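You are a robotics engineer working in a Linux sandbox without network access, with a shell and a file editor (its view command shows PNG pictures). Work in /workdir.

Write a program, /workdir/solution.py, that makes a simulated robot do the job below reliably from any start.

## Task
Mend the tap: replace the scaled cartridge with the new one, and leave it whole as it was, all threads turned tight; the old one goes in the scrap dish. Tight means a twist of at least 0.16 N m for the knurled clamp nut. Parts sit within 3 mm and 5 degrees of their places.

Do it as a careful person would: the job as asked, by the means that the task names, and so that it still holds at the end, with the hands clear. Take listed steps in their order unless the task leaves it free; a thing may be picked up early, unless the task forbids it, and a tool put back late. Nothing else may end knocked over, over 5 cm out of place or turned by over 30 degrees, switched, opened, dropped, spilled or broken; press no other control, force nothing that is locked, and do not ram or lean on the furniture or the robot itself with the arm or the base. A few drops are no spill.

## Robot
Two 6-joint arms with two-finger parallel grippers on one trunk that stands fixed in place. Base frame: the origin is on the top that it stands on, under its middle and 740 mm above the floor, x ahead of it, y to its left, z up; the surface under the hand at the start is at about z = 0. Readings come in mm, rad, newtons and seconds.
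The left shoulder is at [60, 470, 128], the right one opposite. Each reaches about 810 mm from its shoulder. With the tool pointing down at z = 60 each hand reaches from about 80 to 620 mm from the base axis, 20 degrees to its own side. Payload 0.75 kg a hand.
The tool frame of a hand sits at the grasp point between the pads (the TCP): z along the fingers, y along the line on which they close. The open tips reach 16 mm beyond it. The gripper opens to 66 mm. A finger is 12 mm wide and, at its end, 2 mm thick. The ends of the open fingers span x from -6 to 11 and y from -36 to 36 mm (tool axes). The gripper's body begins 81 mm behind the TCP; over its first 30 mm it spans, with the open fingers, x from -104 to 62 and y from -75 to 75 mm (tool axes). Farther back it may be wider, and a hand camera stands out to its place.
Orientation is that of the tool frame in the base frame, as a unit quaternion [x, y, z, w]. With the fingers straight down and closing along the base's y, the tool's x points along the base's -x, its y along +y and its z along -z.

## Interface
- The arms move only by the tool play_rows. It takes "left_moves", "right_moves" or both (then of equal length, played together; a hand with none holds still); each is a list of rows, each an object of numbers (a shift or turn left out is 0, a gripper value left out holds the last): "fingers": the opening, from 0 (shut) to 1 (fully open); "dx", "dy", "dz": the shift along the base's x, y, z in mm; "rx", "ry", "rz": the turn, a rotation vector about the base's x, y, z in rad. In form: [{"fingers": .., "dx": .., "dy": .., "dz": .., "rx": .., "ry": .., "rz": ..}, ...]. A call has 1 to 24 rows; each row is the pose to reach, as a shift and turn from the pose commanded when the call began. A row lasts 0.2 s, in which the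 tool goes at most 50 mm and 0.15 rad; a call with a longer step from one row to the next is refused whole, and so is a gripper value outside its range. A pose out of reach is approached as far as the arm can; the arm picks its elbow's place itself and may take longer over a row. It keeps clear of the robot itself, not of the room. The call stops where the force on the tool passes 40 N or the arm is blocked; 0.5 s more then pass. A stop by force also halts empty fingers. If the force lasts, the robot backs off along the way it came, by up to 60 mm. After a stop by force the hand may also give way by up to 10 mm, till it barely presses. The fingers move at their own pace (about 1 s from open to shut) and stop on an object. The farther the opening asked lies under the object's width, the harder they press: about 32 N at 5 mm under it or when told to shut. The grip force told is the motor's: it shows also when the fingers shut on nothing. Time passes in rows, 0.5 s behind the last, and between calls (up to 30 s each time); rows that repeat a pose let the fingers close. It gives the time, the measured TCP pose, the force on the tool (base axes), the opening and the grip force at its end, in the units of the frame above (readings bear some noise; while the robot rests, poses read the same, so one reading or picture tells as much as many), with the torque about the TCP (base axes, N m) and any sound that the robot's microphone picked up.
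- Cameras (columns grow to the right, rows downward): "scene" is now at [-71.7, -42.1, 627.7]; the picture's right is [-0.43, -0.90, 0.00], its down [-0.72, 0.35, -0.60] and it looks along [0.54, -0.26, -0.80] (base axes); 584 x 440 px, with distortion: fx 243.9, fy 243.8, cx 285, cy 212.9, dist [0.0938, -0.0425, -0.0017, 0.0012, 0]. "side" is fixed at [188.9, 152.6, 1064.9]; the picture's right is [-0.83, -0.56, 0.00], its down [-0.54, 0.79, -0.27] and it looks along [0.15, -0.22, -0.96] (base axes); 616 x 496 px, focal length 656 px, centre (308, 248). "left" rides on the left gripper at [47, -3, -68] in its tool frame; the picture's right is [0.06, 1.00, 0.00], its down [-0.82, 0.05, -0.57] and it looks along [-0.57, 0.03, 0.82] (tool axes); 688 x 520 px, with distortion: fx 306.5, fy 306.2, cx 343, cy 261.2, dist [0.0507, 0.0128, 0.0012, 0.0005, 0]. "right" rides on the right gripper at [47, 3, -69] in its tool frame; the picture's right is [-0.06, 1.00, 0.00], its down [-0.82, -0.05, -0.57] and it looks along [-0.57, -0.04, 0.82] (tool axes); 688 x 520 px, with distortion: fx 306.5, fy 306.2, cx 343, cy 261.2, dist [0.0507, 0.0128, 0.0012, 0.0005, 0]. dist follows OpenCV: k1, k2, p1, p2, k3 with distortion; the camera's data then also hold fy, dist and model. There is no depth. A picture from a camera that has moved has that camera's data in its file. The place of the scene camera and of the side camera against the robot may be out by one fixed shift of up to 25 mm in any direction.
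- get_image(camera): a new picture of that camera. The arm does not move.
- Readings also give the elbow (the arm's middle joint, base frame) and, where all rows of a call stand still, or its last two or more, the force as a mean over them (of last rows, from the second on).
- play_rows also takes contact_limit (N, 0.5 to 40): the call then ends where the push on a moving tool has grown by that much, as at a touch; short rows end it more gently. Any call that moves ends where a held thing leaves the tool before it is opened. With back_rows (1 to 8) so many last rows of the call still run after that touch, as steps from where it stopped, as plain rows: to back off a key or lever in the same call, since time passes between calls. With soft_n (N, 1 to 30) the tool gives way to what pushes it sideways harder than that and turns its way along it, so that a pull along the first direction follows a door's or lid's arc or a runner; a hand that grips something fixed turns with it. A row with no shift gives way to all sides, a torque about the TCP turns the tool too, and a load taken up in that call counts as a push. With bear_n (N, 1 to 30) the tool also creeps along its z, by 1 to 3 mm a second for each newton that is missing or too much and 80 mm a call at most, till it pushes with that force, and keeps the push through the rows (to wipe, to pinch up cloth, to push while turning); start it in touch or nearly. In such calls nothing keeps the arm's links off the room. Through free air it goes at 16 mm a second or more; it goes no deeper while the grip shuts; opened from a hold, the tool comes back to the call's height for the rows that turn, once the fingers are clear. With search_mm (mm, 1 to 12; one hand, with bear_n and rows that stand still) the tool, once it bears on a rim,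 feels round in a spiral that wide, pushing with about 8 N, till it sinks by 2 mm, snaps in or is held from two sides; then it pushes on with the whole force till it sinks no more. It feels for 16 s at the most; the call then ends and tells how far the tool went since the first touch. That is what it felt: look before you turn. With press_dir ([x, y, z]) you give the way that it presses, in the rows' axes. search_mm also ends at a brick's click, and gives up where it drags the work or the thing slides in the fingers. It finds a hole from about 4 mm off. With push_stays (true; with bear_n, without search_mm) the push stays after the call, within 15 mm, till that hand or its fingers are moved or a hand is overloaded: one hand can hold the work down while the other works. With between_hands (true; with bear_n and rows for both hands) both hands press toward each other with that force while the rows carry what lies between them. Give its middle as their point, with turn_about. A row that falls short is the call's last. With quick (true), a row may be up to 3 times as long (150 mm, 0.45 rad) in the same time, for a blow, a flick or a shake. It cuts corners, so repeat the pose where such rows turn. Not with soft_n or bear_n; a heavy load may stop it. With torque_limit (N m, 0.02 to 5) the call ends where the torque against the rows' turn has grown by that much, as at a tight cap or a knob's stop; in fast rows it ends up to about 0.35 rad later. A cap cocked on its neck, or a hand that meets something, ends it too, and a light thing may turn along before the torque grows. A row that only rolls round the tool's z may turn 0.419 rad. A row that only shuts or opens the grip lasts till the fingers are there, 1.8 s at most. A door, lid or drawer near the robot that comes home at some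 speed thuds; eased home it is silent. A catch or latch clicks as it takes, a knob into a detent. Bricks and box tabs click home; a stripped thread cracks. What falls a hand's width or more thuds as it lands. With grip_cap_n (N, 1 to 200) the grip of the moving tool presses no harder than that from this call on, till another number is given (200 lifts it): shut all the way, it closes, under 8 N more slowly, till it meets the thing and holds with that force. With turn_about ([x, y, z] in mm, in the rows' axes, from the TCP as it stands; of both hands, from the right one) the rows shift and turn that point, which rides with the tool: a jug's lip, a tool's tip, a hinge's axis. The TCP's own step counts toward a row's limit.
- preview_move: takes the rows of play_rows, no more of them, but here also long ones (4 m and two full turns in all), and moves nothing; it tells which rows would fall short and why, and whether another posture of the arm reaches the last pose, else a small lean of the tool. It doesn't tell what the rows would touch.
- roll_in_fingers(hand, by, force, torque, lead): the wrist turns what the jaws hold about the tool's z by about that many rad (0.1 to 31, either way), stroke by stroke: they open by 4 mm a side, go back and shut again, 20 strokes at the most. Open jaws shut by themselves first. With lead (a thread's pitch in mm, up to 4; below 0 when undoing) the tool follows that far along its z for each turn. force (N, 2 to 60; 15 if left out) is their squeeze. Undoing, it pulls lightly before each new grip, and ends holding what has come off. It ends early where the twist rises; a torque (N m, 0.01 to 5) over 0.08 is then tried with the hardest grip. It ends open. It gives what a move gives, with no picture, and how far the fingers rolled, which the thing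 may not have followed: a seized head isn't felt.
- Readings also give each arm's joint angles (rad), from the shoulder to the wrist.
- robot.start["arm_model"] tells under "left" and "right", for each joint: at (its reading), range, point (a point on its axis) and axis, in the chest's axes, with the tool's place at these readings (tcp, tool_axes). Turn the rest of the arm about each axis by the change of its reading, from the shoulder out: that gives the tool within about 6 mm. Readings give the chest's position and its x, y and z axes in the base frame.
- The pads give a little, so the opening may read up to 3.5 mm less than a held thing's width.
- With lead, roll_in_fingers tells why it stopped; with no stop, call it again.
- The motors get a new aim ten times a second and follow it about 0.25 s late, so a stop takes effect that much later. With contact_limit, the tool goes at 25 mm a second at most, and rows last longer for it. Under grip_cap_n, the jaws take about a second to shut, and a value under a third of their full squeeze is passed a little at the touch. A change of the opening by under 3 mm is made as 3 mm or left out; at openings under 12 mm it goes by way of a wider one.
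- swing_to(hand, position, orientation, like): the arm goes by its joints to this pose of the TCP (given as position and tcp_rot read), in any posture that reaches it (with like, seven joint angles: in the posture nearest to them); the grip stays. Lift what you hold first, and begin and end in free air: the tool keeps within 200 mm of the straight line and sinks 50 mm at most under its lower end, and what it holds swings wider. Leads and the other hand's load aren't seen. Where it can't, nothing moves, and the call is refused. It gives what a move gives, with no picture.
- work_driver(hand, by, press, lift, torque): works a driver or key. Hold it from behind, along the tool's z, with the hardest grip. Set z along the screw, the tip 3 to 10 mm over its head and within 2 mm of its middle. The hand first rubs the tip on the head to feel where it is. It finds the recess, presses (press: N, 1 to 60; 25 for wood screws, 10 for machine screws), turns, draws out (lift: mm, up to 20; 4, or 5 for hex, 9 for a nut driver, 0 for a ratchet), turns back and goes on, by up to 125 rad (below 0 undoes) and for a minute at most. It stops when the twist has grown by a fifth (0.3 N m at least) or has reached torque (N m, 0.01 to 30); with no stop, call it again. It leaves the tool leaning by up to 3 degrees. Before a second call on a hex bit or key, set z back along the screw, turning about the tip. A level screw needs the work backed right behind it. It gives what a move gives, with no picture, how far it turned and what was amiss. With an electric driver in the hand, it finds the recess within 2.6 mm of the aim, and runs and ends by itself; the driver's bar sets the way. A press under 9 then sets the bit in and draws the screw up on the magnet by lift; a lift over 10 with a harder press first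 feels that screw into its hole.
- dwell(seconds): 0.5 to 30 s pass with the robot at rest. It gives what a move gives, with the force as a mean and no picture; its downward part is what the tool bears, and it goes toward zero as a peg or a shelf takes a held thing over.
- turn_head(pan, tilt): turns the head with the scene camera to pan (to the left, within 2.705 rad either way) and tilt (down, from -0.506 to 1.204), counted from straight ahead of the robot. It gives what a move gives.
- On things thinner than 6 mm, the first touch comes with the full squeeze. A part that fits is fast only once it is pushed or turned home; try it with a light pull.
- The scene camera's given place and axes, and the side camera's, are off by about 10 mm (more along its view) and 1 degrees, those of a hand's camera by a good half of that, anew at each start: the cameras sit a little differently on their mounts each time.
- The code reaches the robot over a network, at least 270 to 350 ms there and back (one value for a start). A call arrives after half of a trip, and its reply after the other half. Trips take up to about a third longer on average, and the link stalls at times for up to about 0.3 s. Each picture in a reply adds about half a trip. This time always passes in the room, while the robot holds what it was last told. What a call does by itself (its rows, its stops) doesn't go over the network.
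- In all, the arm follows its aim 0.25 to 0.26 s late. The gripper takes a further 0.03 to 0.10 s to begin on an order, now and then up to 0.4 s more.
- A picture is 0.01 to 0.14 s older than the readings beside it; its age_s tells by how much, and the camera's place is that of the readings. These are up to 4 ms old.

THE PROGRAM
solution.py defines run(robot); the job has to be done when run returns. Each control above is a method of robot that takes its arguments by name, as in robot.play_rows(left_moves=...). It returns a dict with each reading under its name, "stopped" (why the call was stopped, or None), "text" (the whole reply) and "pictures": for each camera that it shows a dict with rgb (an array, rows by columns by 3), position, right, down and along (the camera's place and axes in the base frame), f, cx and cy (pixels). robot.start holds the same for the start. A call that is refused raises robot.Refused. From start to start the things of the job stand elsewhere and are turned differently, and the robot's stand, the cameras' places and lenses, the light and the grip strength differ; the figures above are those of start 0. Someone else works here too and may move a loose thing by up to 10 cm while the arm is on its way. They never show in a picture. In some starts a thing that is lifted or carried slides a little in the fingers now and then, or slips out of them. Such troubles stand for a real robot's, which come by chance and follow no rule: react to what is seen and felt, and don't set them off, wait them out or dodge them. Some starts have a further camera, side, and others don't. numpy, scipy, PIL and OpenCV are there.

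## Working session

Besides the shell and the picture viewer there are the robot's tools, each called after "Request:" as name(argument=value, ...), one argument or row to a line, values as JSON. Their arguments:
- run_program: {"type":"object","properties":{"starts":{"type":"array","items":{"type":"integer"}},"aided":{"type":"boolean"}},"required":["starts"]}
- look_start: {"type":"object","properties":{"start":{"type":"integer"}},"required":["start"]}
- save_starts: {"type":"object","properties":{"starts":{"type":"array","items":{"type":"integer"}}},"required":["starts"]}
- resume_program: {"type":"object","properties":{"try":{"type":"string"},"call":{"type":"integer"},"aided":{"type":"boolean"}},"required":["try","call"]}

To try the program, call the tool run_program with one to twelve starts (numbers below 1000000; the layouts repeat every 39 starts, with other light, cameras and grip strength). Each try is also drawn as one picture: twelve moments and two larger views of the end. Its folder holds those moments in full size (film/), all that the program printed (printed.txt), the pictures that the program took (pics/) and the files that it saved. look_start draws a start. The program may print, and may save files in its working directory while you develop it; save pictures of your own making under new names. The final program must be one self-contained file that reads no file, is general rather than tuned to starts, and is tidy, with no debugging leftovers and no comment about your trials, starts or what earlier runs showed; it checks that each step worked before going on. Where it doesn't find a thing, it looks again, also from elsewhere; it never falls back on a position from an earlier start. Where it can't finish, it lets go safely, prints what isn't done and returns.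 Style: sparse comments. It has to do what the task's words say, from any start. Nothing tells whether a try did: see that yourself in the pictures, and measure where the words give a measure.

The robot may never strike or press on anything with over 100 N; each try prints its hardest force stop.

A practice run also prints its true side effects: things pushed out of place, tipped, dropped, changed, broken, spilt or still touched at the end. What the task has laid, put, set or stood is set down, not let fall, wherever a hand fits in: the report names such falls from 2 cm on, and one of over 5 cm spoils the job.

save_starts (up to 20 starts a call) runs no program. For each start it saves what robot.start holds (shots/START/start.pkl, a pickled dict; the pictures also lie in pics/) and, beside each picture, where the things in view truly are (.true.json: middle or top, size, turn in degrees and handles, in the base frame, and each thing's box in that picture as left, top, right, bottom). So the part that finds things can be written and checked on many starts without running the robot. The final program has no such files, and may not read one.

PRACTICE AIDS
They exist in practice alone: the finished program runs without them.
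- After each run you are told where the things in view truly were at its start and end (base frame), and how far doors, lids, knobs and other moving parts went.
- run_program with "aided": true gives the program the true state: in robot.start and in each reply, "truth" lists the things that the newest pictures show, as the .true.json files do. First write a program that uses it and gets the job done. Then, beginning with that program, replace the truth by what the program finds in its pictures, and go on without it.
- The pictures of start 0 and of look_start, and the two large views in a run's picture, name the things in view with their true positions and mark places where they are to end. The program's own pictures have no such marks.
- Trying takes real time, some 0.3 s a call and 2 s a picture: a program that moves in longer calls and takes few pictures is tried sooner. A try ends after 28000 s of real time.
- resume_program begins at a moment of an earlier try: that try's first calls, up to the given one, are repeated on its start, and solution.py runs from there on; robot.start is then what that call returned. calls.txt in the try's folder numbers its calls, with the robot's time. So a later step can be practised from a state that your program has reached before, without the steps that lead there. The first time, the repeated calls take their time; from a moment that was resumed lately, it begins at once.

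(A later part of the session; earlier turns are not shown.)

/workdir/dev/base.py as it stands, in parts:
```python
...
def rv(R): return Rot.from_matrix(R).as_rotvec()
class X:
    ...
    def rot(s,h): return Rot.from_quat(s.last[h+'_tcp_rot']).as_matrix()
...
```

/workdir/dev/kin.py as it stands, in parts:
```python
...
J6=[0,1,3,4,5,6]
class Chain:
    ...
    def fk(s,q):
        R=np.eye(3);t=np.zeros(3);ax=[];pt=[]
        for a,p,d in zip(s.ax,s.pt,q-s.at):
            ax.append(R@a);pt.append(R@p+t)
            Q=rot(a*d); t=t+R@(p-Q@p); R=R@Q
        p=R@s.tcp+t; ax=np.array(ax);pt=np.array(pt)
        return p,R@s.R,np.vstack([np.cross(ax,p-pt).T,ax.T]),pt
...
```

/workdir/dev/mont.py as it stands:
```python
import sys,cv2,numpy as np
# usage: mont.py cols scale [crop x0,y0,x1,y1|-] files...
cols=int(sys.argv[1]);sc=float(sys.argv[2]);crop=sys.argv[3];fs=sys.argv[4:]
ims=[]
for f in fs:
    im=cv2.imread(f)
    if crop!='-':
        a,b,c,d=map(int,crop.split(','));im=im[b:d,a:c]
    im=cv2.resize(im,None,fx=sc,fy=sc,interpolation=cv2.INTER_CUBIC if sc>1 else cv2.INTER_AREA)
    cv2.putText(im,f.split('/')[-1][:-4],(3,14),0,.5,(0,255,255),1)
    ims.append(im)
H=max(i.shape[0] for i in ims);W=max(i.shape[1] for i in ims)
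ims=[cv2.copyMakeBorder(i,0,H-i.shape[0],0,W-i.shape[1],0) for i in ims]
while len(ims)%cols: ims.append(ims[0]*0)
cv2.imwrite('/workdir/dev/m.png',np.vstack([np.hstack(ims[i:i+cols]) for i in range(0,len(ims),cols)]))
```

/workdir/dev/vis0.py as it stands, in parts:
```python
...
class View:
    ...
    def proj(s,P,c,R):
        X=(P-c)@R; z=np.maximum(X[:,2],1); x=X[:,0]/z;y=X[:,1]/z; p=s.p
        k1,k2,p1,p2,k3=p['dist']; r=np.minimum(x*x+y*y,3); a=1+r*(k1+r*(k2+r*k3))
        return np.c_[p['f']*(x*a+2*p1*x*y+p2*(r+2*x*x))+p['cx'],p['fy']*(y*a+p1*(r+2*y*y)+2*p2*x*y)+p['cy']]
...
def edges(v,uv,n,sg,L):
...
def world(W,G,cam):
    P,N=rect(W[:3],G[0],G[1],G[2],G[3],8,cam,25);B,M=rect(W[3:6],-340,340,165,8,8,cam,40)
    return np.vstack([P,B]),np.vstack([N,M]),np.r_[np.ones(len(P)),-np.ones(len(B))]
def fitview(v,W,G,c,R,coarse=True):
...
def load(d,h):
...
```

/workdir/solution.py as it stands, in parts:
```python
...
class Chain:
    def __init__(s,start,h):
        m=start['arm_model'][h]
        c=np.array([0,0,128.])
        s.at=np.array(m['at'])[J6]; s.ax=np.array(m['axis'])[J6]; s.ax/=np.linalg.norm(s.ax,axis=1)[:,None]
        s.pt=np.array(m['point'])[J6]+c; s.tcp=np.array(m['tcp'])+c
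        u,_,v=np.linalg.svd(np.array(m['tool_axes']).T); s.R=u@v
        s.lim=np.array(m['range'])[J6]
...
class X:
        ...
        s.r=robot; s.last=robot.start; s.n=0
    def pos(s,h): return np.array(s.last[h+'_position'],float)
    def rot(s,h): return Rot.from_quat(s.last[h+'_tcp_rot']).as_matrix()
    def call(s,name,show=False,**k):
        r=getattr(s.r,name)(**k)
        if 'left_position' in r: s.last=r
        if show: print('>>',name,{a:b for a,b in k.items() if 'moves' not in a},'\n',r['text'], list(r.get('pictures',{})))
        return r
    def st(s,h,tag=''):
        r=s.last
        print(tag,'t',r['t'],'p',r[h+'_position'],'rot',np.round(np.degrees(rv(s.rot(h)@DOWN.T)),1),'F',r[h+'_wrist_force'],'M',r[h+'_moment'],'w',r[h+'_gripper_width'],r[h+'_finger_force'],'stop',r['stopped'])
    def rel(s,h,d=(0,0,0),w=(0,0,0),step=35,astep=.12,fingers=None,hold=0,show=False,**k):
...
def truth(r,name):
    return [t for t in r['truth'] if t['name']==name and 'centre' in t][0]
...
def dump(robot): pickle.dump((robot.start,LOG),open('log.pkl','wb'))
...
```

```bash
cd /workdir; cat > dev/an4.py <<'E'
from vis0 import *
G=np.array([-54.8,94.8,59.8,21.3])
S=[]
for d,hs in (('runs/011_start0',('right','left')),('runs/011_start22',('right',)),('runs/011_start10',('right',))):
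  for h in hs:
    st,W,V=load(d,h);C=Chain(st,h)
    for v in V: fitview(v,W,G,v.c,v.R)
    for v in V:
        v.q=np.array(v.last[h+'_joint angles'])[J6];v.k=C.fk(v.q)
    def cam(v,dq,m):
        p,R,J,_=C.fk(v.q+dq);p0,R0=v.k[:2]
        c=(v.c-p0)@R0+m[:3];Q=R0.T@v.R@rot(m[3:])
        return p+R@c,R@Q
    def grav(v):
        p,R,J,pt=v.k;ax=J[3:].T
        ms=[(pt[1]*.4+pt[2]*.6,.8),(pt[2]*.5+pt[4]*.5,.6),(pt[4]*.5+p*.5,.9)]
        return np.array([sum(a@np.cross(c-o,[0,0,-9.8*m])/1000 for i,(c,m) in enumerate(ms) if j<=(1,2,5)[i]) for j,(a,o) in enumerate(zip(ax,pt))])
    # first fit on poses, robustly, then redo views from the model
    def fp(x):
        return np.concatenate([np.r_[c-v.fit[0],300*rv(R@v.fit[1].T)] for v in V for c,R in [cam(v,x[:6]/300,x[6:12]*[1,1,1,1/300,1/300,1/300])]]+[x*.1])
    x=least_squares(fp,np.zeros(12),loss='cauchy').x
    for v in V: fitview(v,W,G,*cam(v,x[:6]/300,x[6:12]*[1,1,1,1/300,1/300,1/300]),coarse=False); v.tau=grav(v)
    for mode in ('off','grav','nuis'):
        def f(x):
            w=W+x[12:18]*[1,1,.01,1,1,.01];r=[x[:6]/15,x[6:9]/4,x[9:12]/3,x[12:18]*2,x[18:24]/5,x[24:]/.6]
            for i,v in enumerate(V):
                dq=x[:6]+(x[18:24]*v.tau if mode!='off' else 0)+(x[24+6*i:30+6*i] if mode=='nuis' else 0)
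                c,R=cam(v,dq/300,x[6:12]*[1,1,1,1/300,1/300,1/300]);ok,m,n=v.obs
                r.append(((v.proj(world(w,G,v.fit[0])[0][ok],c,R)-m)*n).sum(1))
            f.n=sum(map(len,r[:6]))
            return np.concatenate(r)
        r=least_squares(f,np.r_[x,np.zeros(12+(6*len(V) if mode=='nuis' else 0))],max_nfev=10)
        y=r.x;print(d,h,mode,'rms',np.sqrt((r.fun[f.n:]**2).mean()).round(2),'dq deg',np.degrees(y[:6]/300),'mount',y[6:9],np.degrees(y[9:12]/300),'sag mrad/Nm',y[18:24]/.3,'dW',y[12:18])
    print('   nuis mrad sd',(y[24:].reshape(-1,6)/.3).std(0))
    if h=='right' and d.endswith('start0'):
        for i,v in enumerate(V): print('      ',y[24+6*i:30+6*i]/.3,np.sign(v.q-V[i-1].q),v.tau)
E
time python3 dev/an4.py
```

```text
runs/011_start0 right off rms 0.44 dq deg [ 0.86 -0.36  0.23 -0.95 -1.77  0.86] mount [-5.92 -5.8  -2.71] [-0.4   0.15  0.04] sag mrad/Nm [0. 0. 0. 0. 0. 0.] dW [1.78 1.71 0.83 0.7  1.51 0.83]
runs/011_start0 right grav rms 0.42 dq deg [ 0.77 -0.64  0.42 -0.89 -1.66  0.71] mount [-6.08 -5.45 -2.55] [-0.39  0.03  0.09] sag mrad/Nm [ 0.    0.65 -0.54  6.99 -0.39  0.05] dW [1.32 1.11 0.71 0.32 0.86 0.71]
runs/011_start0 right nuis rms 0.31 dq deg [ 0.42 -1.46  3.61 -0.54 -1.56  0.31] mount [-7.68 -4.73 -0.84] [-0.07 -0.06  0.06] sag mrad/Nm [ -0.     1.88 -15.42  12.14  23.2    0.01] dW [ 0.51  0.25  0.46 -0.14 -0.09  0.47]
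   nuis mrad sd [1.02 1.59 1.11 0.67 0.7  0.73]
       [-0.1   1.15  0.22  0.1   0.58  0.39] [-1. -1. -1.  1. -1. -1.] [ 0.    3.91  3.75 -0.07  0.3  -0.  ]
       [ 0.97  0.6  -0.71  0.04  0.74 -0.37] [ 1. -1.  1. -1.  1.  1.] [ 0.    2.72  3.6   0.15  0.11 -0.  ]
       [-0.2   0.25  0.05  0.78 -0.14 -0.14] [-1.  1. -1.  1. -1. -1.] [ 0.    4.81  3.63 -0.16  0.33 -0.  ]
       [-0.37 -0.2  -0.45 -0.08  0.21 -0.94] [-1.  1. -1. -1.  1. -1.] [ 0.    4.79  3.59 -0.13  0.3   0.  ]
       [-0.75  0.41  0.1  -0.71  0.38  1.49] [ 1.  1. -1. -1.  1.  1.] [ 0.    4.71  3.5  -0.   -0.    0.  ]
       [-0.23  1.02 -0.59 -0.05 -0.13  0.92] [-1.  1. -1.  1. -1. -1.] [ 0.    5.4   3.57 -0.02  0.09 -0.  ]
       [-0.08  0.38 -0.23  0.12 -0.25  0.55] [ 1. -1.  1.  1. -1.  1.] [ 0.    4.49  3.46 -0.03  0.03 -0.  ]
       [-1.54 -1.12 -0.38  0.02  1.2  -0.34] [-1. -1.  1. -1. -1.  1.] [ 0.    2.41  3.43 -0.02  0.07 -0.  ]
       [1.74 1.75 0.18 0.38 0.34 0.42] [-1.  1. -1.  1. -1. -1.] [ 0.    4.    3.84 -0.03  0.39 -0.  ]
       [-0.83 -0.74  0.06  0.6   0.21  0.29] [1. 1. 1. 1. 1. 1.] [ 0.    3.64  3.46 -0.03  0.05 -0.  ]
       [ 0.07 -0.07 -0.27 -0.13  0.47 -0.19] [-1.  1.  1.  1. -1. -1.] [ 0.    4.41  3.71 -0.11  0.44  0.  ]
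       [ 0.75  1.46 -0.84 -0.15 -1.43  0.64] [ 1.  1. -1. -1.  1.  1.] [ 0.    4.77  3.54  0.14  0.08 -0.  ]
       [-1.57 -0.25  0.26  0.85 -0.05 -0.61] [ 1. -1.  1.  1. -1.  1.] [ 0.    3.8   3.48 -0.05  0.08 -0.  ]
       [ 0.   -5.22  3.85 -2.04 -0.9  -1.07] [-1.  1. -1.  1.  1. -1.] [ 0.    4.77  3.4  -0.15  0.01 -0.  ]
       [ 2.15  0.53 -1.15  0.26 -1.27 -1.03] [ 1. -1.  1. -1. -1.  1.] [ 0.    3.9   3.58  0.21  0.18 -0.  ]
runs/011_start0 left off rms 0.34 dq deg [-1.05 -0.49  0.16  2.7   0.26  1.34] mount [ 11.54  -2.6  -11.37] [-0.26  0.19 -0.03] sag mrad/Nm [0. 0. 0. 0. 0. 0.] dW [ 0.3  -0.87  0.38 -0.28  0.31  0.5 ]
runs/011_start0 left grav rms 0.33 dq deg [-1.06 -0.65  0.61  2.68  0.37  1.34] mount [ 11.65  -2.81 -10.78] [-0.28  0.21  0.01] sag mrad/Nm [ 0.    0.29 -2.29  5.26  2.6  -0.01] dW [ 0.11 -0.51  0.36 -0.44  0.56  0.5 ]
runs/011_start0 left nuis rms 0.22 dq deg [-1.39 -1.   -0.58  3.08  0.42  0.87] mount [ 10.02  -2.26 -10.68] [-0.19  0.31  0.2 ] sag mrad/Nm [ 0.    0.65  5.    2.61 -8.47 -0.  ] dW [ 0.19 -0.37  0.25 -0.32  0.23  0.31]
   nuis mrad sd [0.84 0.55 0.85 0.52 0.63 0.62]
runs/011_start22 right off rms 0.27 dq deg [-0.31 -0.33  0.22  0.73 -0.04 -2.47] mount [  0.67   3.51 -13.  ] [-0.31 -0.11 -0.29] sag mrad/Nm [0. 0. 0. 0. 0. 0.] dW [ 0.62  1.06  0.44 -0.02  0.09 -0.76]
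runs/011_start22 right grav rms 0.27 dq deg [-0.32 -0.4   0.28  0.73 -0.03 -2.48] mount [  0.63   3.47 -12.85] [-0.31 -0.1  -0.3 ] sag mrad/Nm [ 0.    0.07 -0.19  1.29 -0.37  0.02] dW [ 0.55  0.93  0.46 -0.09 -0.04 -0.74]
runs/011_start22 right nuis rms 0.2 dq deg [-0.49 -0.52  0.31  0.86  0.12 -2.72] mount [  0.23   3.61 -13.09] [-0.32 -0.15 -0.32] sag mrad/Nm [-0.    0.53 -0.27  0.78 -7.56  0.  ] dW [ 0.38  0.51  0.43 -0.4  -0.43 -0.71]
   nuis mrad sd [0.48 0.29 0.52 0.31 0.29 0.39]
runs/011_start10 right off rms 0.3 dq deg [ 0.74  0.13 -0.13 -1.4  -0.81 -0.3 ] mount [-3.43 -0.18  5.07] [-0.24 -0.4  -0.38] sag mrad/Nm [0. 0. 0. 0. 0. 0.] dW [0.2  0.39 0.22 0.21 0.25 0.26]
runs/011_start10 right grav rms 0.3 dq deg [ 0.73  0.25 -0.1  -1.41 -0.77 -0.31] mount [-3.28 -0.06  4.84] [-0.28 -0.4  -0.38] sag mrad/Nm [-0.   -0.13 -0.43 -0.06 -1.69 -0.15] dW [0.18 0.39 0.24 0.22 0.21 0.28]
runs/011_start10 right nuis rms 0.25 dq deg [ 0.7   0.19  0.41 -1.4  -0.71 -0.38] mount [-2.66  0.36  4.82] [-0.34 -0.42 -0.33] sag mrad/Nm [-0.    0.2  -3.42  0.23  1.45 -0.02] dW [ 0.07 -0.07  0.21  0.01  0.07  0.26]
   nuis mrad sd [0.53 0.33 0.29 0.36 0.24 0.36]
real	0m26.084s
user	0m31.393s
sys	0m0.263s
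```

```bash
cd /workdir
python3 dev/mont.py 2 2.6 215,140,530,270 runs/011_start0/Fright10.png runs/011_start0/Fright6.png runs/011_start0/Fright3.png runs/011_start0/Fright0.png runs/011_start22/right01.png runs/011_start10/left01.png
```

```text
(no output)
```

View /workdir/dev/m.png

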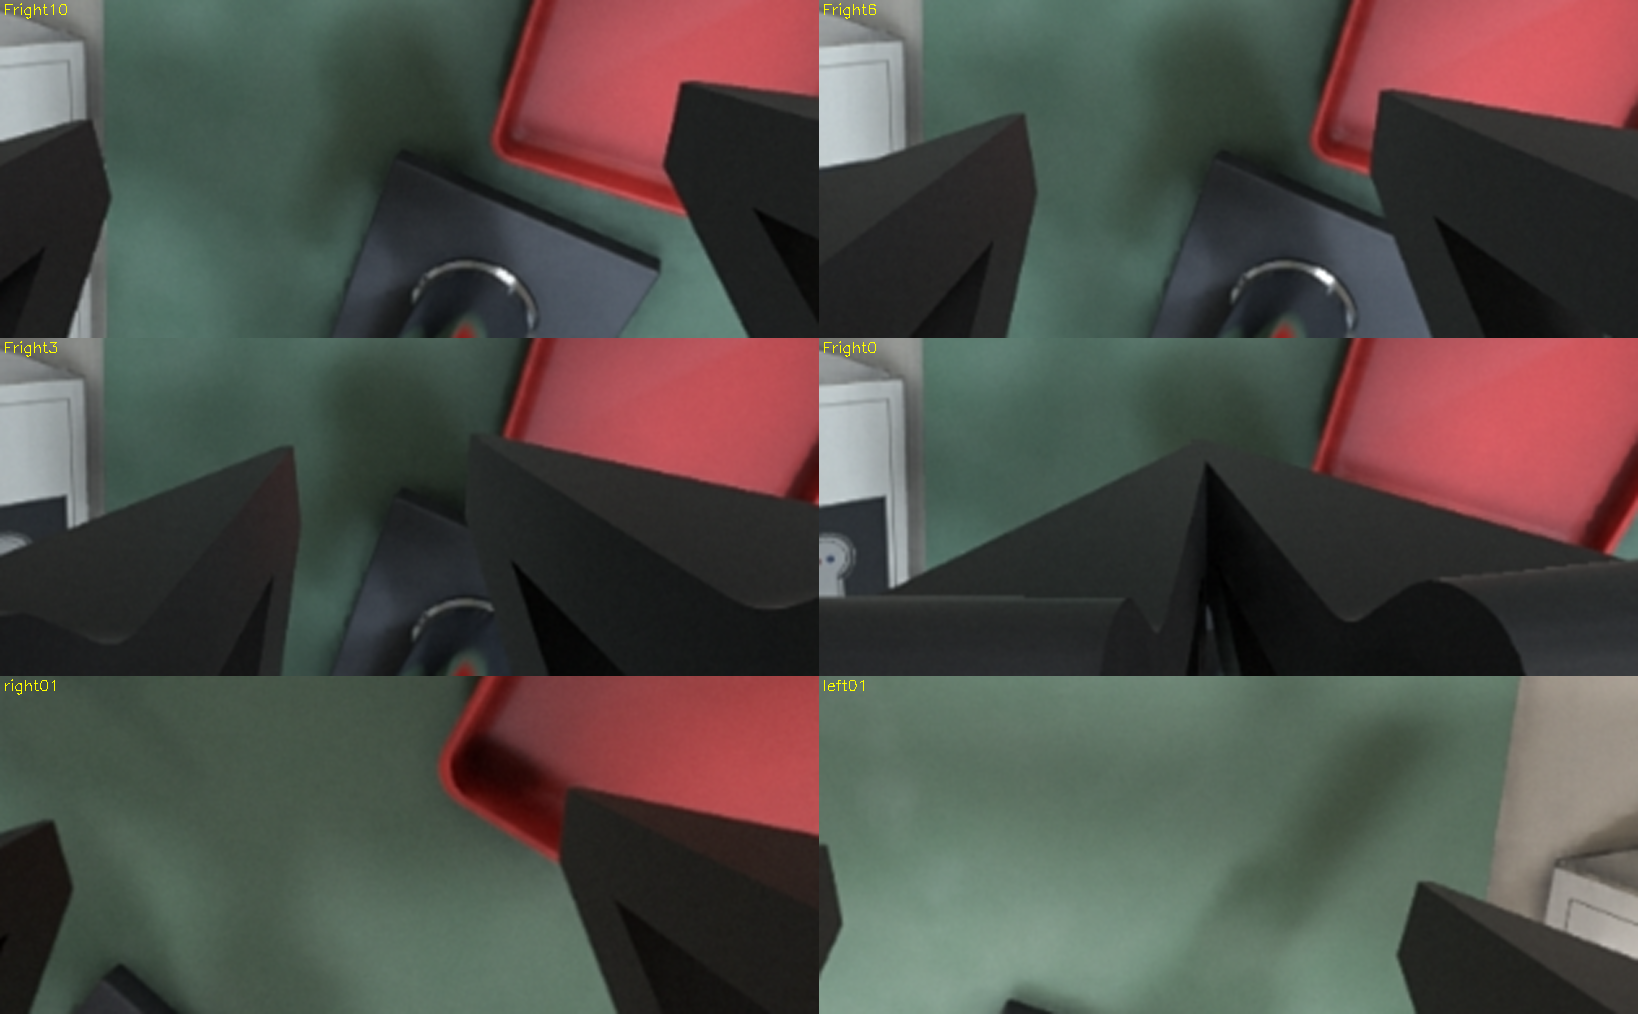

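```bash
cd /workdir; mkdir -p src
cat > src/a_base.py <<'E'
import cv2
import numpy as np
from scipy.spatial.transform import Rotation

UP = np.array([0.0, 0.0, 1.0])
FULL_OPEN = 66.0
TIP = 16.0


class Trouble(Exception):
    """A step did not work."""


def turn(axis, angle):
    """Rotation matrices about a base axis (0, 1, 2) for any array of angles."""
    angle = np.asarray(angle, float)
    i, j = (axis + 1) % 3, (axis + 2) % 3
    m = np.zeros(angle.shape + (3, 3))
    m[..., axis, axis] = 1
    m[..., i, i] = m[..., j, j] = np.cos(angle)
    m[..., j, i] = np.sin(angle)
    m[..., i, j] = -m[..., j, i]
    return m


def from_rotvec(v):
    return cv2.Rodrigues(np.asarray(v, float))[0]


def to_rotvec(m):
    return Rotation.from_matrix(m).as_rotvec()


def norm(v):
    return np.linalg.norm(v, axis=-1)


def unit(v):
    return v / (norm(v)[..., None] + 1e-12)


def wrap(angle):
    return (angle + np.pi) % (2 * np.pi) - np.pi


def frame(position=(0, 0, 0), rotation=np.eye(3)):
    position, rotation = np.asarray(position, float), np.asarray(rotation, float)
    m = np.zeros(np.broadcast_shapes(position.shape[:-1], rotation.shape[:-2]) + (4, 4))
    m[..., :3, :3], m[..., :3, 3], m[..., 3, 3] = rotation, position, 1
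    return m


def flat(x, y, yaw, z=0.0):
    return frame((x, y, z), turn(2, yaw))


def shifted(pose, by):
    return frame(pose[..., :3, 3] + by, pose[..., :3, :3])


def nudged(pose, six):
    return pose @ frame(six[:3], from_rotvec(six[3:]))


def apply(pose, points):
    return np.asarray(points, float) @ np.swapaxes(pose[..., :3, :3], -1, -2) + pose[..., None, :3, 3]


def heading(v):
    return np.arctan2(v[..., 1], v[..., 0])


def downward(yaw, tilt=0.0):
    """Tool axes: camera looking towards yaw, fingers leaning that way by tilt."""
    return turn(2, yaw) @ turn(1, np.pi - np.asarray(tilt))


def camera_pose(shot):
    u, _, v = np.linalg.svd(np.array([shot["right"], shot["down"], shot["along"]], float).T)
    return frame(shot["position"], u @ v)


class Arm:
    """Kinematics and motion of one arm. Joint vectors are true angles: reading + offset."""

    JOINTS = [0, 1, 3, 4, 5, 6]
    # How far a command has to lead a joint before friction lets it move.
    PLAY = np.array([2.6, 9.5, 5.5, 2.6, 2.6, 2.6]) * 1e-3

    def __init__(self, robot, side):
        self.robot, self.side = robot, side
        model = robot.start["arm_model"][side]
        point = np.array(model["point"]) + robot.start["chest position"]
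        at = np.array(model["at"])[self.JOINTS]
        self.limits = np.array(model["range"])[self.JOINTS]
        self.sense = np.sign(model["axis"][0][2])
        self.shoulder = point[1]
        upper = point[3] - point[1]
        self.upper = norm(upper)
        self.crook = np.arcsin(upper @ turn(2, self.sense * at[0])[:, 0] / self.upper) - at[1]
        self.fore = norm(point[5] - point[3])
        self.hand = norm(np.array(model["tcp"]) - model["point"][5])
        self.given_mount = np.linalg.inv(self.tool(at)) @ camera_pose(robot.start["pictures"][side])
        self.offset = np.zeros(6)
        self.take(robot.start)
        self.command = self.tool(self.reading)
        self.goal = self.q

    def links(self, q):
        """Elbow, wrist and tool frame."""
        q = np.moveaxis(np.asarray(q, float), -1, 0)
        base = turn(2, self.sense * q[0])
        elbow = self.shoulder + self.upper * (base @ turn(1, q[1] + self.crook))[..., 2]
        fore = base @ turn(1, q[1] + q[2] - np.pi / 2)
        wrist = elbow + self.fore * fore[..., 0]
        axes = fore @ turn(0, self.sense * q[3]) @ turn(1, q[4]) @ turn(0, self.sense * q[5]) @ turn(1, np.pi / 2)
        return elbow, wrist, frame(wrist + self.hand * axes[..., 2], axes)

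    def tool(self, q):
        return self.links(q)[2]

    def joints(self, pose, roll=0.0):
        """Inverse kinematics; a pose out of reach gives a straight elbow."""
        w = pose[..., :3, 3] - self.hand * pose[..., :3, 2] - self.shoulder
        yaw, d = heading(w), norm(w)
        bend = np.arccos(np.clip((d * d - self.upper**2 - self.fore**2) / (2 * self.upper * self.fore), -1, 1))
        lean = np.arccos(w[..., 2] / d) - np.arctan2(self.fore * np.sin(bend), self.upper + self.fore * np.cos(bend))
        fore = turn(2, yaw) @ turn(1, lean + bend - np.pi / 2)
        m = np.swapaxes(fore, -1, -2) @ pose[..., :3, :3] @ turn(1, -np.pi / 2)
        last = self.sense * np.arctan2(m[..., 0, 1], m[..., 0, 2])
        return np.stack([self.sense * yaw, lean - self.crook, bend + self.crook,
                         self.sense * np.arctan2(m[..., 1, 0], -m[..., 2, 0]),
                         np.arccos(np.clip(m[..., 0, 0], -1, 1)), roll + wrap(last - roll)], -1)

    def spare(self, q):
        """Distance from the joint limits, the straight elbow and the straight wrist."""
        low, high = self.limits.T.copy()
        low[2], low[3], high[3], low[4] = self.crook + 0.15, -1.5, 1.5, 0.3
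        return np.minimum(q - self.offset - low, high - q + self.offset).min(-1)

    @property
    def q(self):
        return self.reading + self.offset

    @property
    def pose(self):
        return self.tool(self.q)

    def take(self, reply):
        q = np.array(reply[self.side + "_joint angles"])[self.JOINTS]
        # The position reading is finer than the joint readings.
        here = self.tool(q)[:3, 3]
        jac = (self.tool(q + 1e-4 * np.eye(6))[:, :3, 3] - here).T / 1e-4
        miss = np.array(reply[self.side + "_position"]) - here
        self.reading = q + jac.T @ np.linalg.solve(jac @ jac.T + 150**2 * np.eye(3), miss)
        self.width = reply[self.side + "_gripper_width"]
        self.squeeze = reply[self.side + "_finger_force"]
        self.force = np.array(reply.get(self.side + "_mean force", reply[self.side + "_wrist_force"]))
        self.moment = np.array(reply[self.side + "_moment"])

    def lead(self):
        return self.joints(self.command, self.reading[5]) - self.reading

    def play(self, commands, fingers=None, **options):
        """Sends commanded tool poses as rows; returns why the call stopped, or None."""
        rows, spin = [], np.zeros(3)
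        for pose in commands:
            v = to_rotvec(pose[:3, :3] @ self.command[:3, :3].T)
            spin = min(v, v - 2 * np.pi * unit(v), key=lambda w: norm(w - spin))
            values = np.r_[pose[:3, 3] - self.command[:3, 3], spin]
            rows.append(dict(zip(("dx", "dy", "dz", "rx", "ry", "rz"), map(float, values))))
            if fingers is not None:
                rows[-1]["fingers"] = float(np.clip(fingers / FULL_OPEN, 0, 1))
        before = self.pose[:3, 3]
        reply = self.robot.play_rows(**{self.side + "_moves": rows}, **options)
        self.take(reply)
        stopped = reply["stopped"]
        if not stopped:
            self.command = commands[-1]
        elif "row's line" in stopped:
            line = np.array([self.command] + list(commands))
            way = unit(line[-1, :3, 3] - line[0, :3, 3])
            gone = (self.pose[:3, 3] - before) @ way
            near = line[np.abs((line[:, :3, 3] - line[0, :3, 3]) @ way - gone).argmin()]
            self.command = shifted(near, way * ((self.tool(self.reading) - near)[:3, 3] @ way))
        else:
            self.command = self.tool(self.reading)
        return stopped

    def follow(self, path, free=True, rest=2, **options):
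        """Runs along joint vectors, one a row, leading each joint by its play."""
        side, mark, commands = np.clip(self.lead() / self.PLAY, -1, 1), self.q, []
        for q in path:
            moves = np.abs(q - mark) > 8e-4
            side, mark = np.where(moves, np.sign(q - mark), side), np.where(moves, q, mark)
            commands.append(mark - self.offset + self.PLAY * side)
        commands = list(self.tool(commands + commands[-1:] * rest))
        self.goal = path[-1]
        for i in range(0, len(commands), 20):
            stopped = self.play(commands[i:i + 20], **options)
            if stopped:
                return stopped
        if free:
            # What is left over in free air shows where the command truly lies.
            error = np.clip(mark - self.q, -0.03, 0.03)
            self.command = self.tool(self.joints(self.command, self.reading[5]) - error)
        return None

    def sweep(self, start, end, step=32.0, spin=0.11):
        """Rows of a straight line in joint space, eased at both ends."""
        poses = self.tool(start + np.linspace(0, 1, 21)[:, None] * (end - start))
        shift = norm(np.diff(poses[:, :3, 3], axis=0)).max()
        angle = norm(to_rotvec(poses[1:, :3, :3] @ np.swapaxes(poses[:-1, :3, :3], 1, 2))).max()
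        n = int(np.ceil(20 * max(shift / step, angle / spin, 1e-3)))
        pace = np.r_[0.5, np.ones(n - 1), 0.35, 0.15] if n > 1 else np.ones(1)
        return list(start + (np.cumsum(pace) / pace.sum())[:, None] * (end - start))

    def line(self, pose, step):
        """Rows of a straight line of the tool."""
        here = self.pose
        way, spin = pose[:3, 3] - here[:3, 3], to_rotvec(pose[:3, :3] @ here[:3, :3].T)
        n = max(1, int(np.ceil(max(norm(way) / step, norm(spin) / 0.08))))
        return [self.joints(frame(here[:3, 3] + way * t, from_rotvec(spin * t) @ here[:3, :3]), self.q[5])
                for t in np.arange(1, n + 1) / n]

    def settle(self, pose, point=(0, 0, 10), across=0.5, height=1.5, tries=6):
        """Corrects in free air till a point of the tool is where the pose has it."""
        point = np.r_[point, 1]
        for _ in range(tries):
            miss = (pose @ point - self.pose @ point)[:3]
            spin = to_rotvec(pose[:3, :3] @ self.pose[:3, :3].T)
            if norm(miss[:2]) < across and abs(miss[2]) < height and norm(spin) < 0.012:
                break
            near = self.tool(self.q + 1e-4 * np.eye(6))
            jac = np.c_[(near @ point - self.pose @ point)[:, :3],
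                        to_rotvec(near[:, :3, :3] @ self.pose[:3, :3].T)].T / 1e-4
            weight = 1 / np.array([across, across, height, 0.012, 0.012, 0.012])
            a, b = jac * weight[:, None], np.r_[miss, spin] * weight
            # Small corrections are left to the joints with the least friction.
            use = np.ones(6, bool)
            if abs(miss[2]) < height and norm(miss) < 3 and norm(spin) < 0.012:
                use[1:3] = False
            dq = np.zeros(6)
            dq[use] = np.linalg.lstsq(a[:, use], b, rcond=None)[0]
            if self.follow(self.sweep(self.q, self.q + dq)):
                break
        return norm((pose @ point - self.pose @ point)[:2])

    def relax(self):
        """Takes the push off: the command goes to where the arm is."""
        self.play([self.tool(self.reading)] * 2)

    def grip(self, opening, force=None):
        options = {"grip_cap_n": force} if force else {}
        self.play([self.command] * 3, fingers=opening, **options)
E
cat > dev/wrap.py <<'E'

import pickle as _pk, time as _tm, traceback as _tb
class _Rec:
    def __init__(s, robot):
        s._r = robot; s.start = robot.start; s.Refused = robot.Refused; s.log = []; s.t = 0; s.npic = 0; s.truth = {}
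        s._tr(robot.start)
    def _tr(s, r):
        for t in r.get('truth', []):
            if 'centre' in t: s.truth[t['name']] = t
    def __getattr__(s, name):
        def f(**k):
            r = getattr(s._r, name)(**k); s._tr(r); s.t = r.get('t', s.t)
            d = dict(r)
            if r.get('pictures'):
                s.npic += 1
                d['pictures'] = {c: {a: (cv2.imencode('.png', b)[1] if a == 'rgb' else b) for a, b in p.items()} for c, p in r['pictures'].items()}
            s.log.append((name, k, d))
            return r
        return f
_run = run
def run(robot):
    np.set_printoptions(precision=1, suppress=True, linewidth=200)
    global REC
    REC = _Rec(robot); t0 = _tm.time()
    try: _run(REC)
    except Exception: print(_tb.format_exc())
    print('real', round(_tm.time() - t0), 'cpu', round(_tm.process_time()), 'calls', len(REC.log), 'pics', REC.npic)
    _pk.dump((robot.start, REC.log), open('log.pkl', 'wb'))
E
cat > dev/an5.py <<'E'
import sys,pickle,glob; exec(open('src/a_base.py').read())
np.set_printoptions(precision=2,suppress=True,linewidth=200)
class R: pass
st,L=pickle.load(open('runs/011_start0/log.pkl','rb'));r=R();r.start=st
for h in ('left','right'):
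    a=Arm(r,h);print(a.upper,a.crook,a.fore,a.hand,a.shoulder,a.given_mount[:3,3])
    E=[]
    for _,_,rep in L:
        q=np.array(rep[h+'_joint angles'])[a.JOINTS];T=a.tool(q)
        E.append(np.r_[T[:3,3]-rep[h+'_position'],1e3*to_rotvec(T[:3,:3]@Rotation.from_quat(rep[h+'_tcp_rot']).as_matrix().T),1e3*np.abs(a.joints(T,q[5])-q).max()])
    print(np.mean(E,0),np.std(E,0))
    E=[]
    for f in sorted(glob.glob(f'runs/011_start0/{h}[0-9][0-9].pkl')):
        d=pickle.load(open(f,'rb'));a.take(d['last']);T=camera_pose(d['pic'])@np.linalg.inv(a.given_mount)
        E.append(np.r_[T[:3,3]-d['last'][h+'_position'],1e3*(a.joints(T,a.q[5])-a.q)])
    print(np.mean(E,0),np.std(E,0))
import json
for n in ('leaflet','washing tub','peg tray','peg'):
    v=np.array([t['centre']+[t['yaw']]+t['size'] for f in glob.glob('shots/*/pics/*.true.json') for t in json.load(open(f))['things'] if t['name']==n]);print(n,v.min(0),v.max(0))
E
python3 dev/an5.py
```

```text
305.8970578478976 0.1959735087980346 299.97983265546367 199.8173165669082 [ 60.1 470.2 128. ] [ 45.9   -4.28 -67.82]
[ 0.15  0.26 -0.32  0.31  0.81 -1.35  0.  ] [0.14 0.16 0.21 0.78 0.91 1.04 0.  ]
[ 0.17  0.23  0.07 -1.02  0.83 -1.68  1.08  2.55 -1.38] [0.17 0.14 0.2  0.45 0.56 0.93 0.56 0.82 0.61]
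305.84129871552665 0.1959241147501531 300.0388974783103 199.71935309328438 [  60.1 -469.8  128. ] [ 47.76   2.45 -68.41]
[ 0.14  0.22 -0.02  0.1  -0.22  1.5   0.  ] [0.2  0.23 0.28 1.43 1.07 1.3  0.  ]
[-0.4   0.16  0.05  0.11 -1.49  1.61  2.08 -1.18 -0.75] [0.16 0.27 0.1  1.07 0.6  0.81 1.04 0.62 1.91]
leaflet [622. -50. 133. -92. 420. 193. 265.] [645. 136. 133. -89. 420. 193. 265.]
washing tub [350. 445.  42. 180. 286. 216.  84.] [350. 545.  42. 180. 286. 216.  84.]
peg tray [ 340. -560.   15.  -90.  100.  130.   30.] [ 340. -460.   15.  -90.  100.  130.   30.]
peg [ 225. -550.    8. -100.   78.   20.   16.] [ 225. -450.    8. -100.   78.   20.   16.]
```

```bash
cd /workdir; cat > dev/an6.py <<'E'
from vis0 import *
M={('runs/011_start0','right'):([-5.92,-5.8,-2.71],[-0.4,0.15,0.04]),('runs/011_start0','left'):([11.54,-2.6,-11.37],[-0.26,0.19,-0.03]),
('runs/011_start22','right'):([0.67,3.51,-13.],[-0.31,-0.11,-0.29]),('runs/011_start10','right'):([-3.43,-0.18,5.07],[-0.24,-0.4,-0.38])}
for (d,h),(mt,mr) in M.items():
    st,W,V=load(d,h);C=Chain(st,h)
    mx=np.percentile([v.rgb.mean(2) for v in V],75,axis=0)
    mask=(mx<62).astype(np.uint8)
    p0,R0=C.fk(np.array(V[0].last[h+'_joint angles'])[J6])[:2];v=V[0]
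    c=(v.c-p0)@R0+mt;Q=R0.T@v.R@rot(np.radians(mr))
    K=np.array([[v.p['f'],0,v.p['cx']],[0,v.p['fy'],v.p['cy']],[0,0,1]])
    print(d,h,'cam',c,'w',v.last[h+'_gripper_width'])
    cs=sorted(cv2.findContours(mask,cv2.RETR_EXTERNAL,cv2.CHAIN_APPROX_NONE)[0],key=cv2.contourArea)[-2:]
    for k in cs:
        a=cv2.approxPolyDP(k,1.5,True)[:,0].astype(float)
        a=a[(a[:,0]>100)&(a[:,0]<640)&(a[:,1]<519)]
        r=np.c_[cv2.undistortPoints(a[:,None],K,v.p['dist'])[:,0],np.ones(len(a))]@Q.T
        s=np.sign(r[0,1])
        for u,ray in zip(a,r):
            if u[1]<260 and abs(u[0]-360)<170: print('   ',u,'y=33:',c+ray*(s*33-c[1])/ray[1],' z=16:',c+ray*(16-c[2])/ray[2])
    if h=='left': cv2.imwrite('dev/m.png',mx)
E
python3 dev/an6.py
```

```text
runs/011_start0 right cam [ 41.35  -3.27 -71.58] w 66.0
    [477. 172.] y=33: [ 8.36 33.   14.98]  z=16: [ 7.97 33.43 16.  ]
    [470. 202.] y=33: [-1.08 33.   15.53]  z=16: [-1.31 33.19 16.  ]
    [249. 186.] y=33: [  8.08 -33.    15.64]  z=16: [  7.94 -33.12  16.  ]
    [256. 220.] y=33: [ -2.4  -33.    14.13]  z=16: [ -3.36 -33.65  16.  ]
    [256. 210.] y=33: [ -0.1  -33.    16.44]  z=16: [  0.1  -32.85  16.  ]
runs/011_start0 left cam [ 57.23  -6.49 -78.85] w 66.0
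    [448. 220.] y=33: [ 9.35 33.   16.7 ]  z=16: [ 9.71 32.71 16.  ]
    [441. 246.] y=33: [-0.99 33.   16.15]  z=16: [-0.9  32.94 16.  ]
    [254. 210.] y=33: [ 10.55 -33.    14.03]  z=16: [  9.56 -33.56  16.  ]
    [244. 211.] y=33: [ 15.22 -33.     3.71]  z=16: [  8.97 -36.95  16.  ]
    [255. 242.] y=33: [  0.2  -33.    10.65]  z=16: [ -3.2  -34.58  16.  ]
    [257. 231.] y=33: [  2.27 -33.    14.58]  z=16: [  1.44 -33.4   16.  ]
runs/011_start22 right cam [ 47.53   6.28 -81.16] w 66.1
    [235. 195.] y=33: [  6.77 -33.    16.93]  z=16: [  7.15 -32.63  16.  ]
    [242. 224.] y=33: [ -3.84 -33.    15.97]  z=16: [ -3.86 -33.01  16.  ]
    [242. 217.] y=33: [ -1.94 -33.    17.69]  z=16: [ -1.1  -32.33  16.  ]
    [433. 183.] y=33: [ 8.46 33.   15.23]  z=16: [ 8.14 33.21 16.  ]
    [430. 206.] y=33: [ 0.34 33.   15.23]  z=16: [-0.04 33.21 16.  ]
    [431. 214.] y=33: [-1.44 33.   12.79]  z=16: [-3.12 33.91 16.  ]
runs/011_start10 right cam [ 44.15   2.87 -63.69] w 66.0
    [471. 195.] y=33: [10.38 33.   11.14]  z=16: [ 8.18 34.96 16.  ]
    [465. 225.] y=33: [ 1.7  33.   11.13]  z=16: [-1.06 34.96 16.  ]
    [492. 202.] y=33: [13.79 33.   -0.69]  z=16: [ 5.75 40.98 16.  ]
    [495. 199.] y=33: [14.91 33.   -1.66]  z=16: [ 6.59 41.58 16.  ]
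    [501. 202.] y=33: [15.47 33.   -4.42]  z=16: [ 5.59 43.38 16.  ]
    [506. 201.] y=33: [16.48 33.   -6.19]  z=16: [ 5.8  44.63 16.  ]
    [481. 195.] y=33: [12.81 33.    5.42]  z=16: [ 8.01 37.61 16.  ]
    [228. 208.] y=33: [  7.55 -33.    17.04]  z=16: [  8.02 -32.54  16.  ]
    [237. 239.] y=33: [ -2.61 -33.    16.71]  z=16: [ -2.2  -32.68  16.  ][ WARN:0@0.989] global loadsave.cpp:1063 imwrite_ Unsupported depth image for selected encoder is fallbacked to CV_8U.
```

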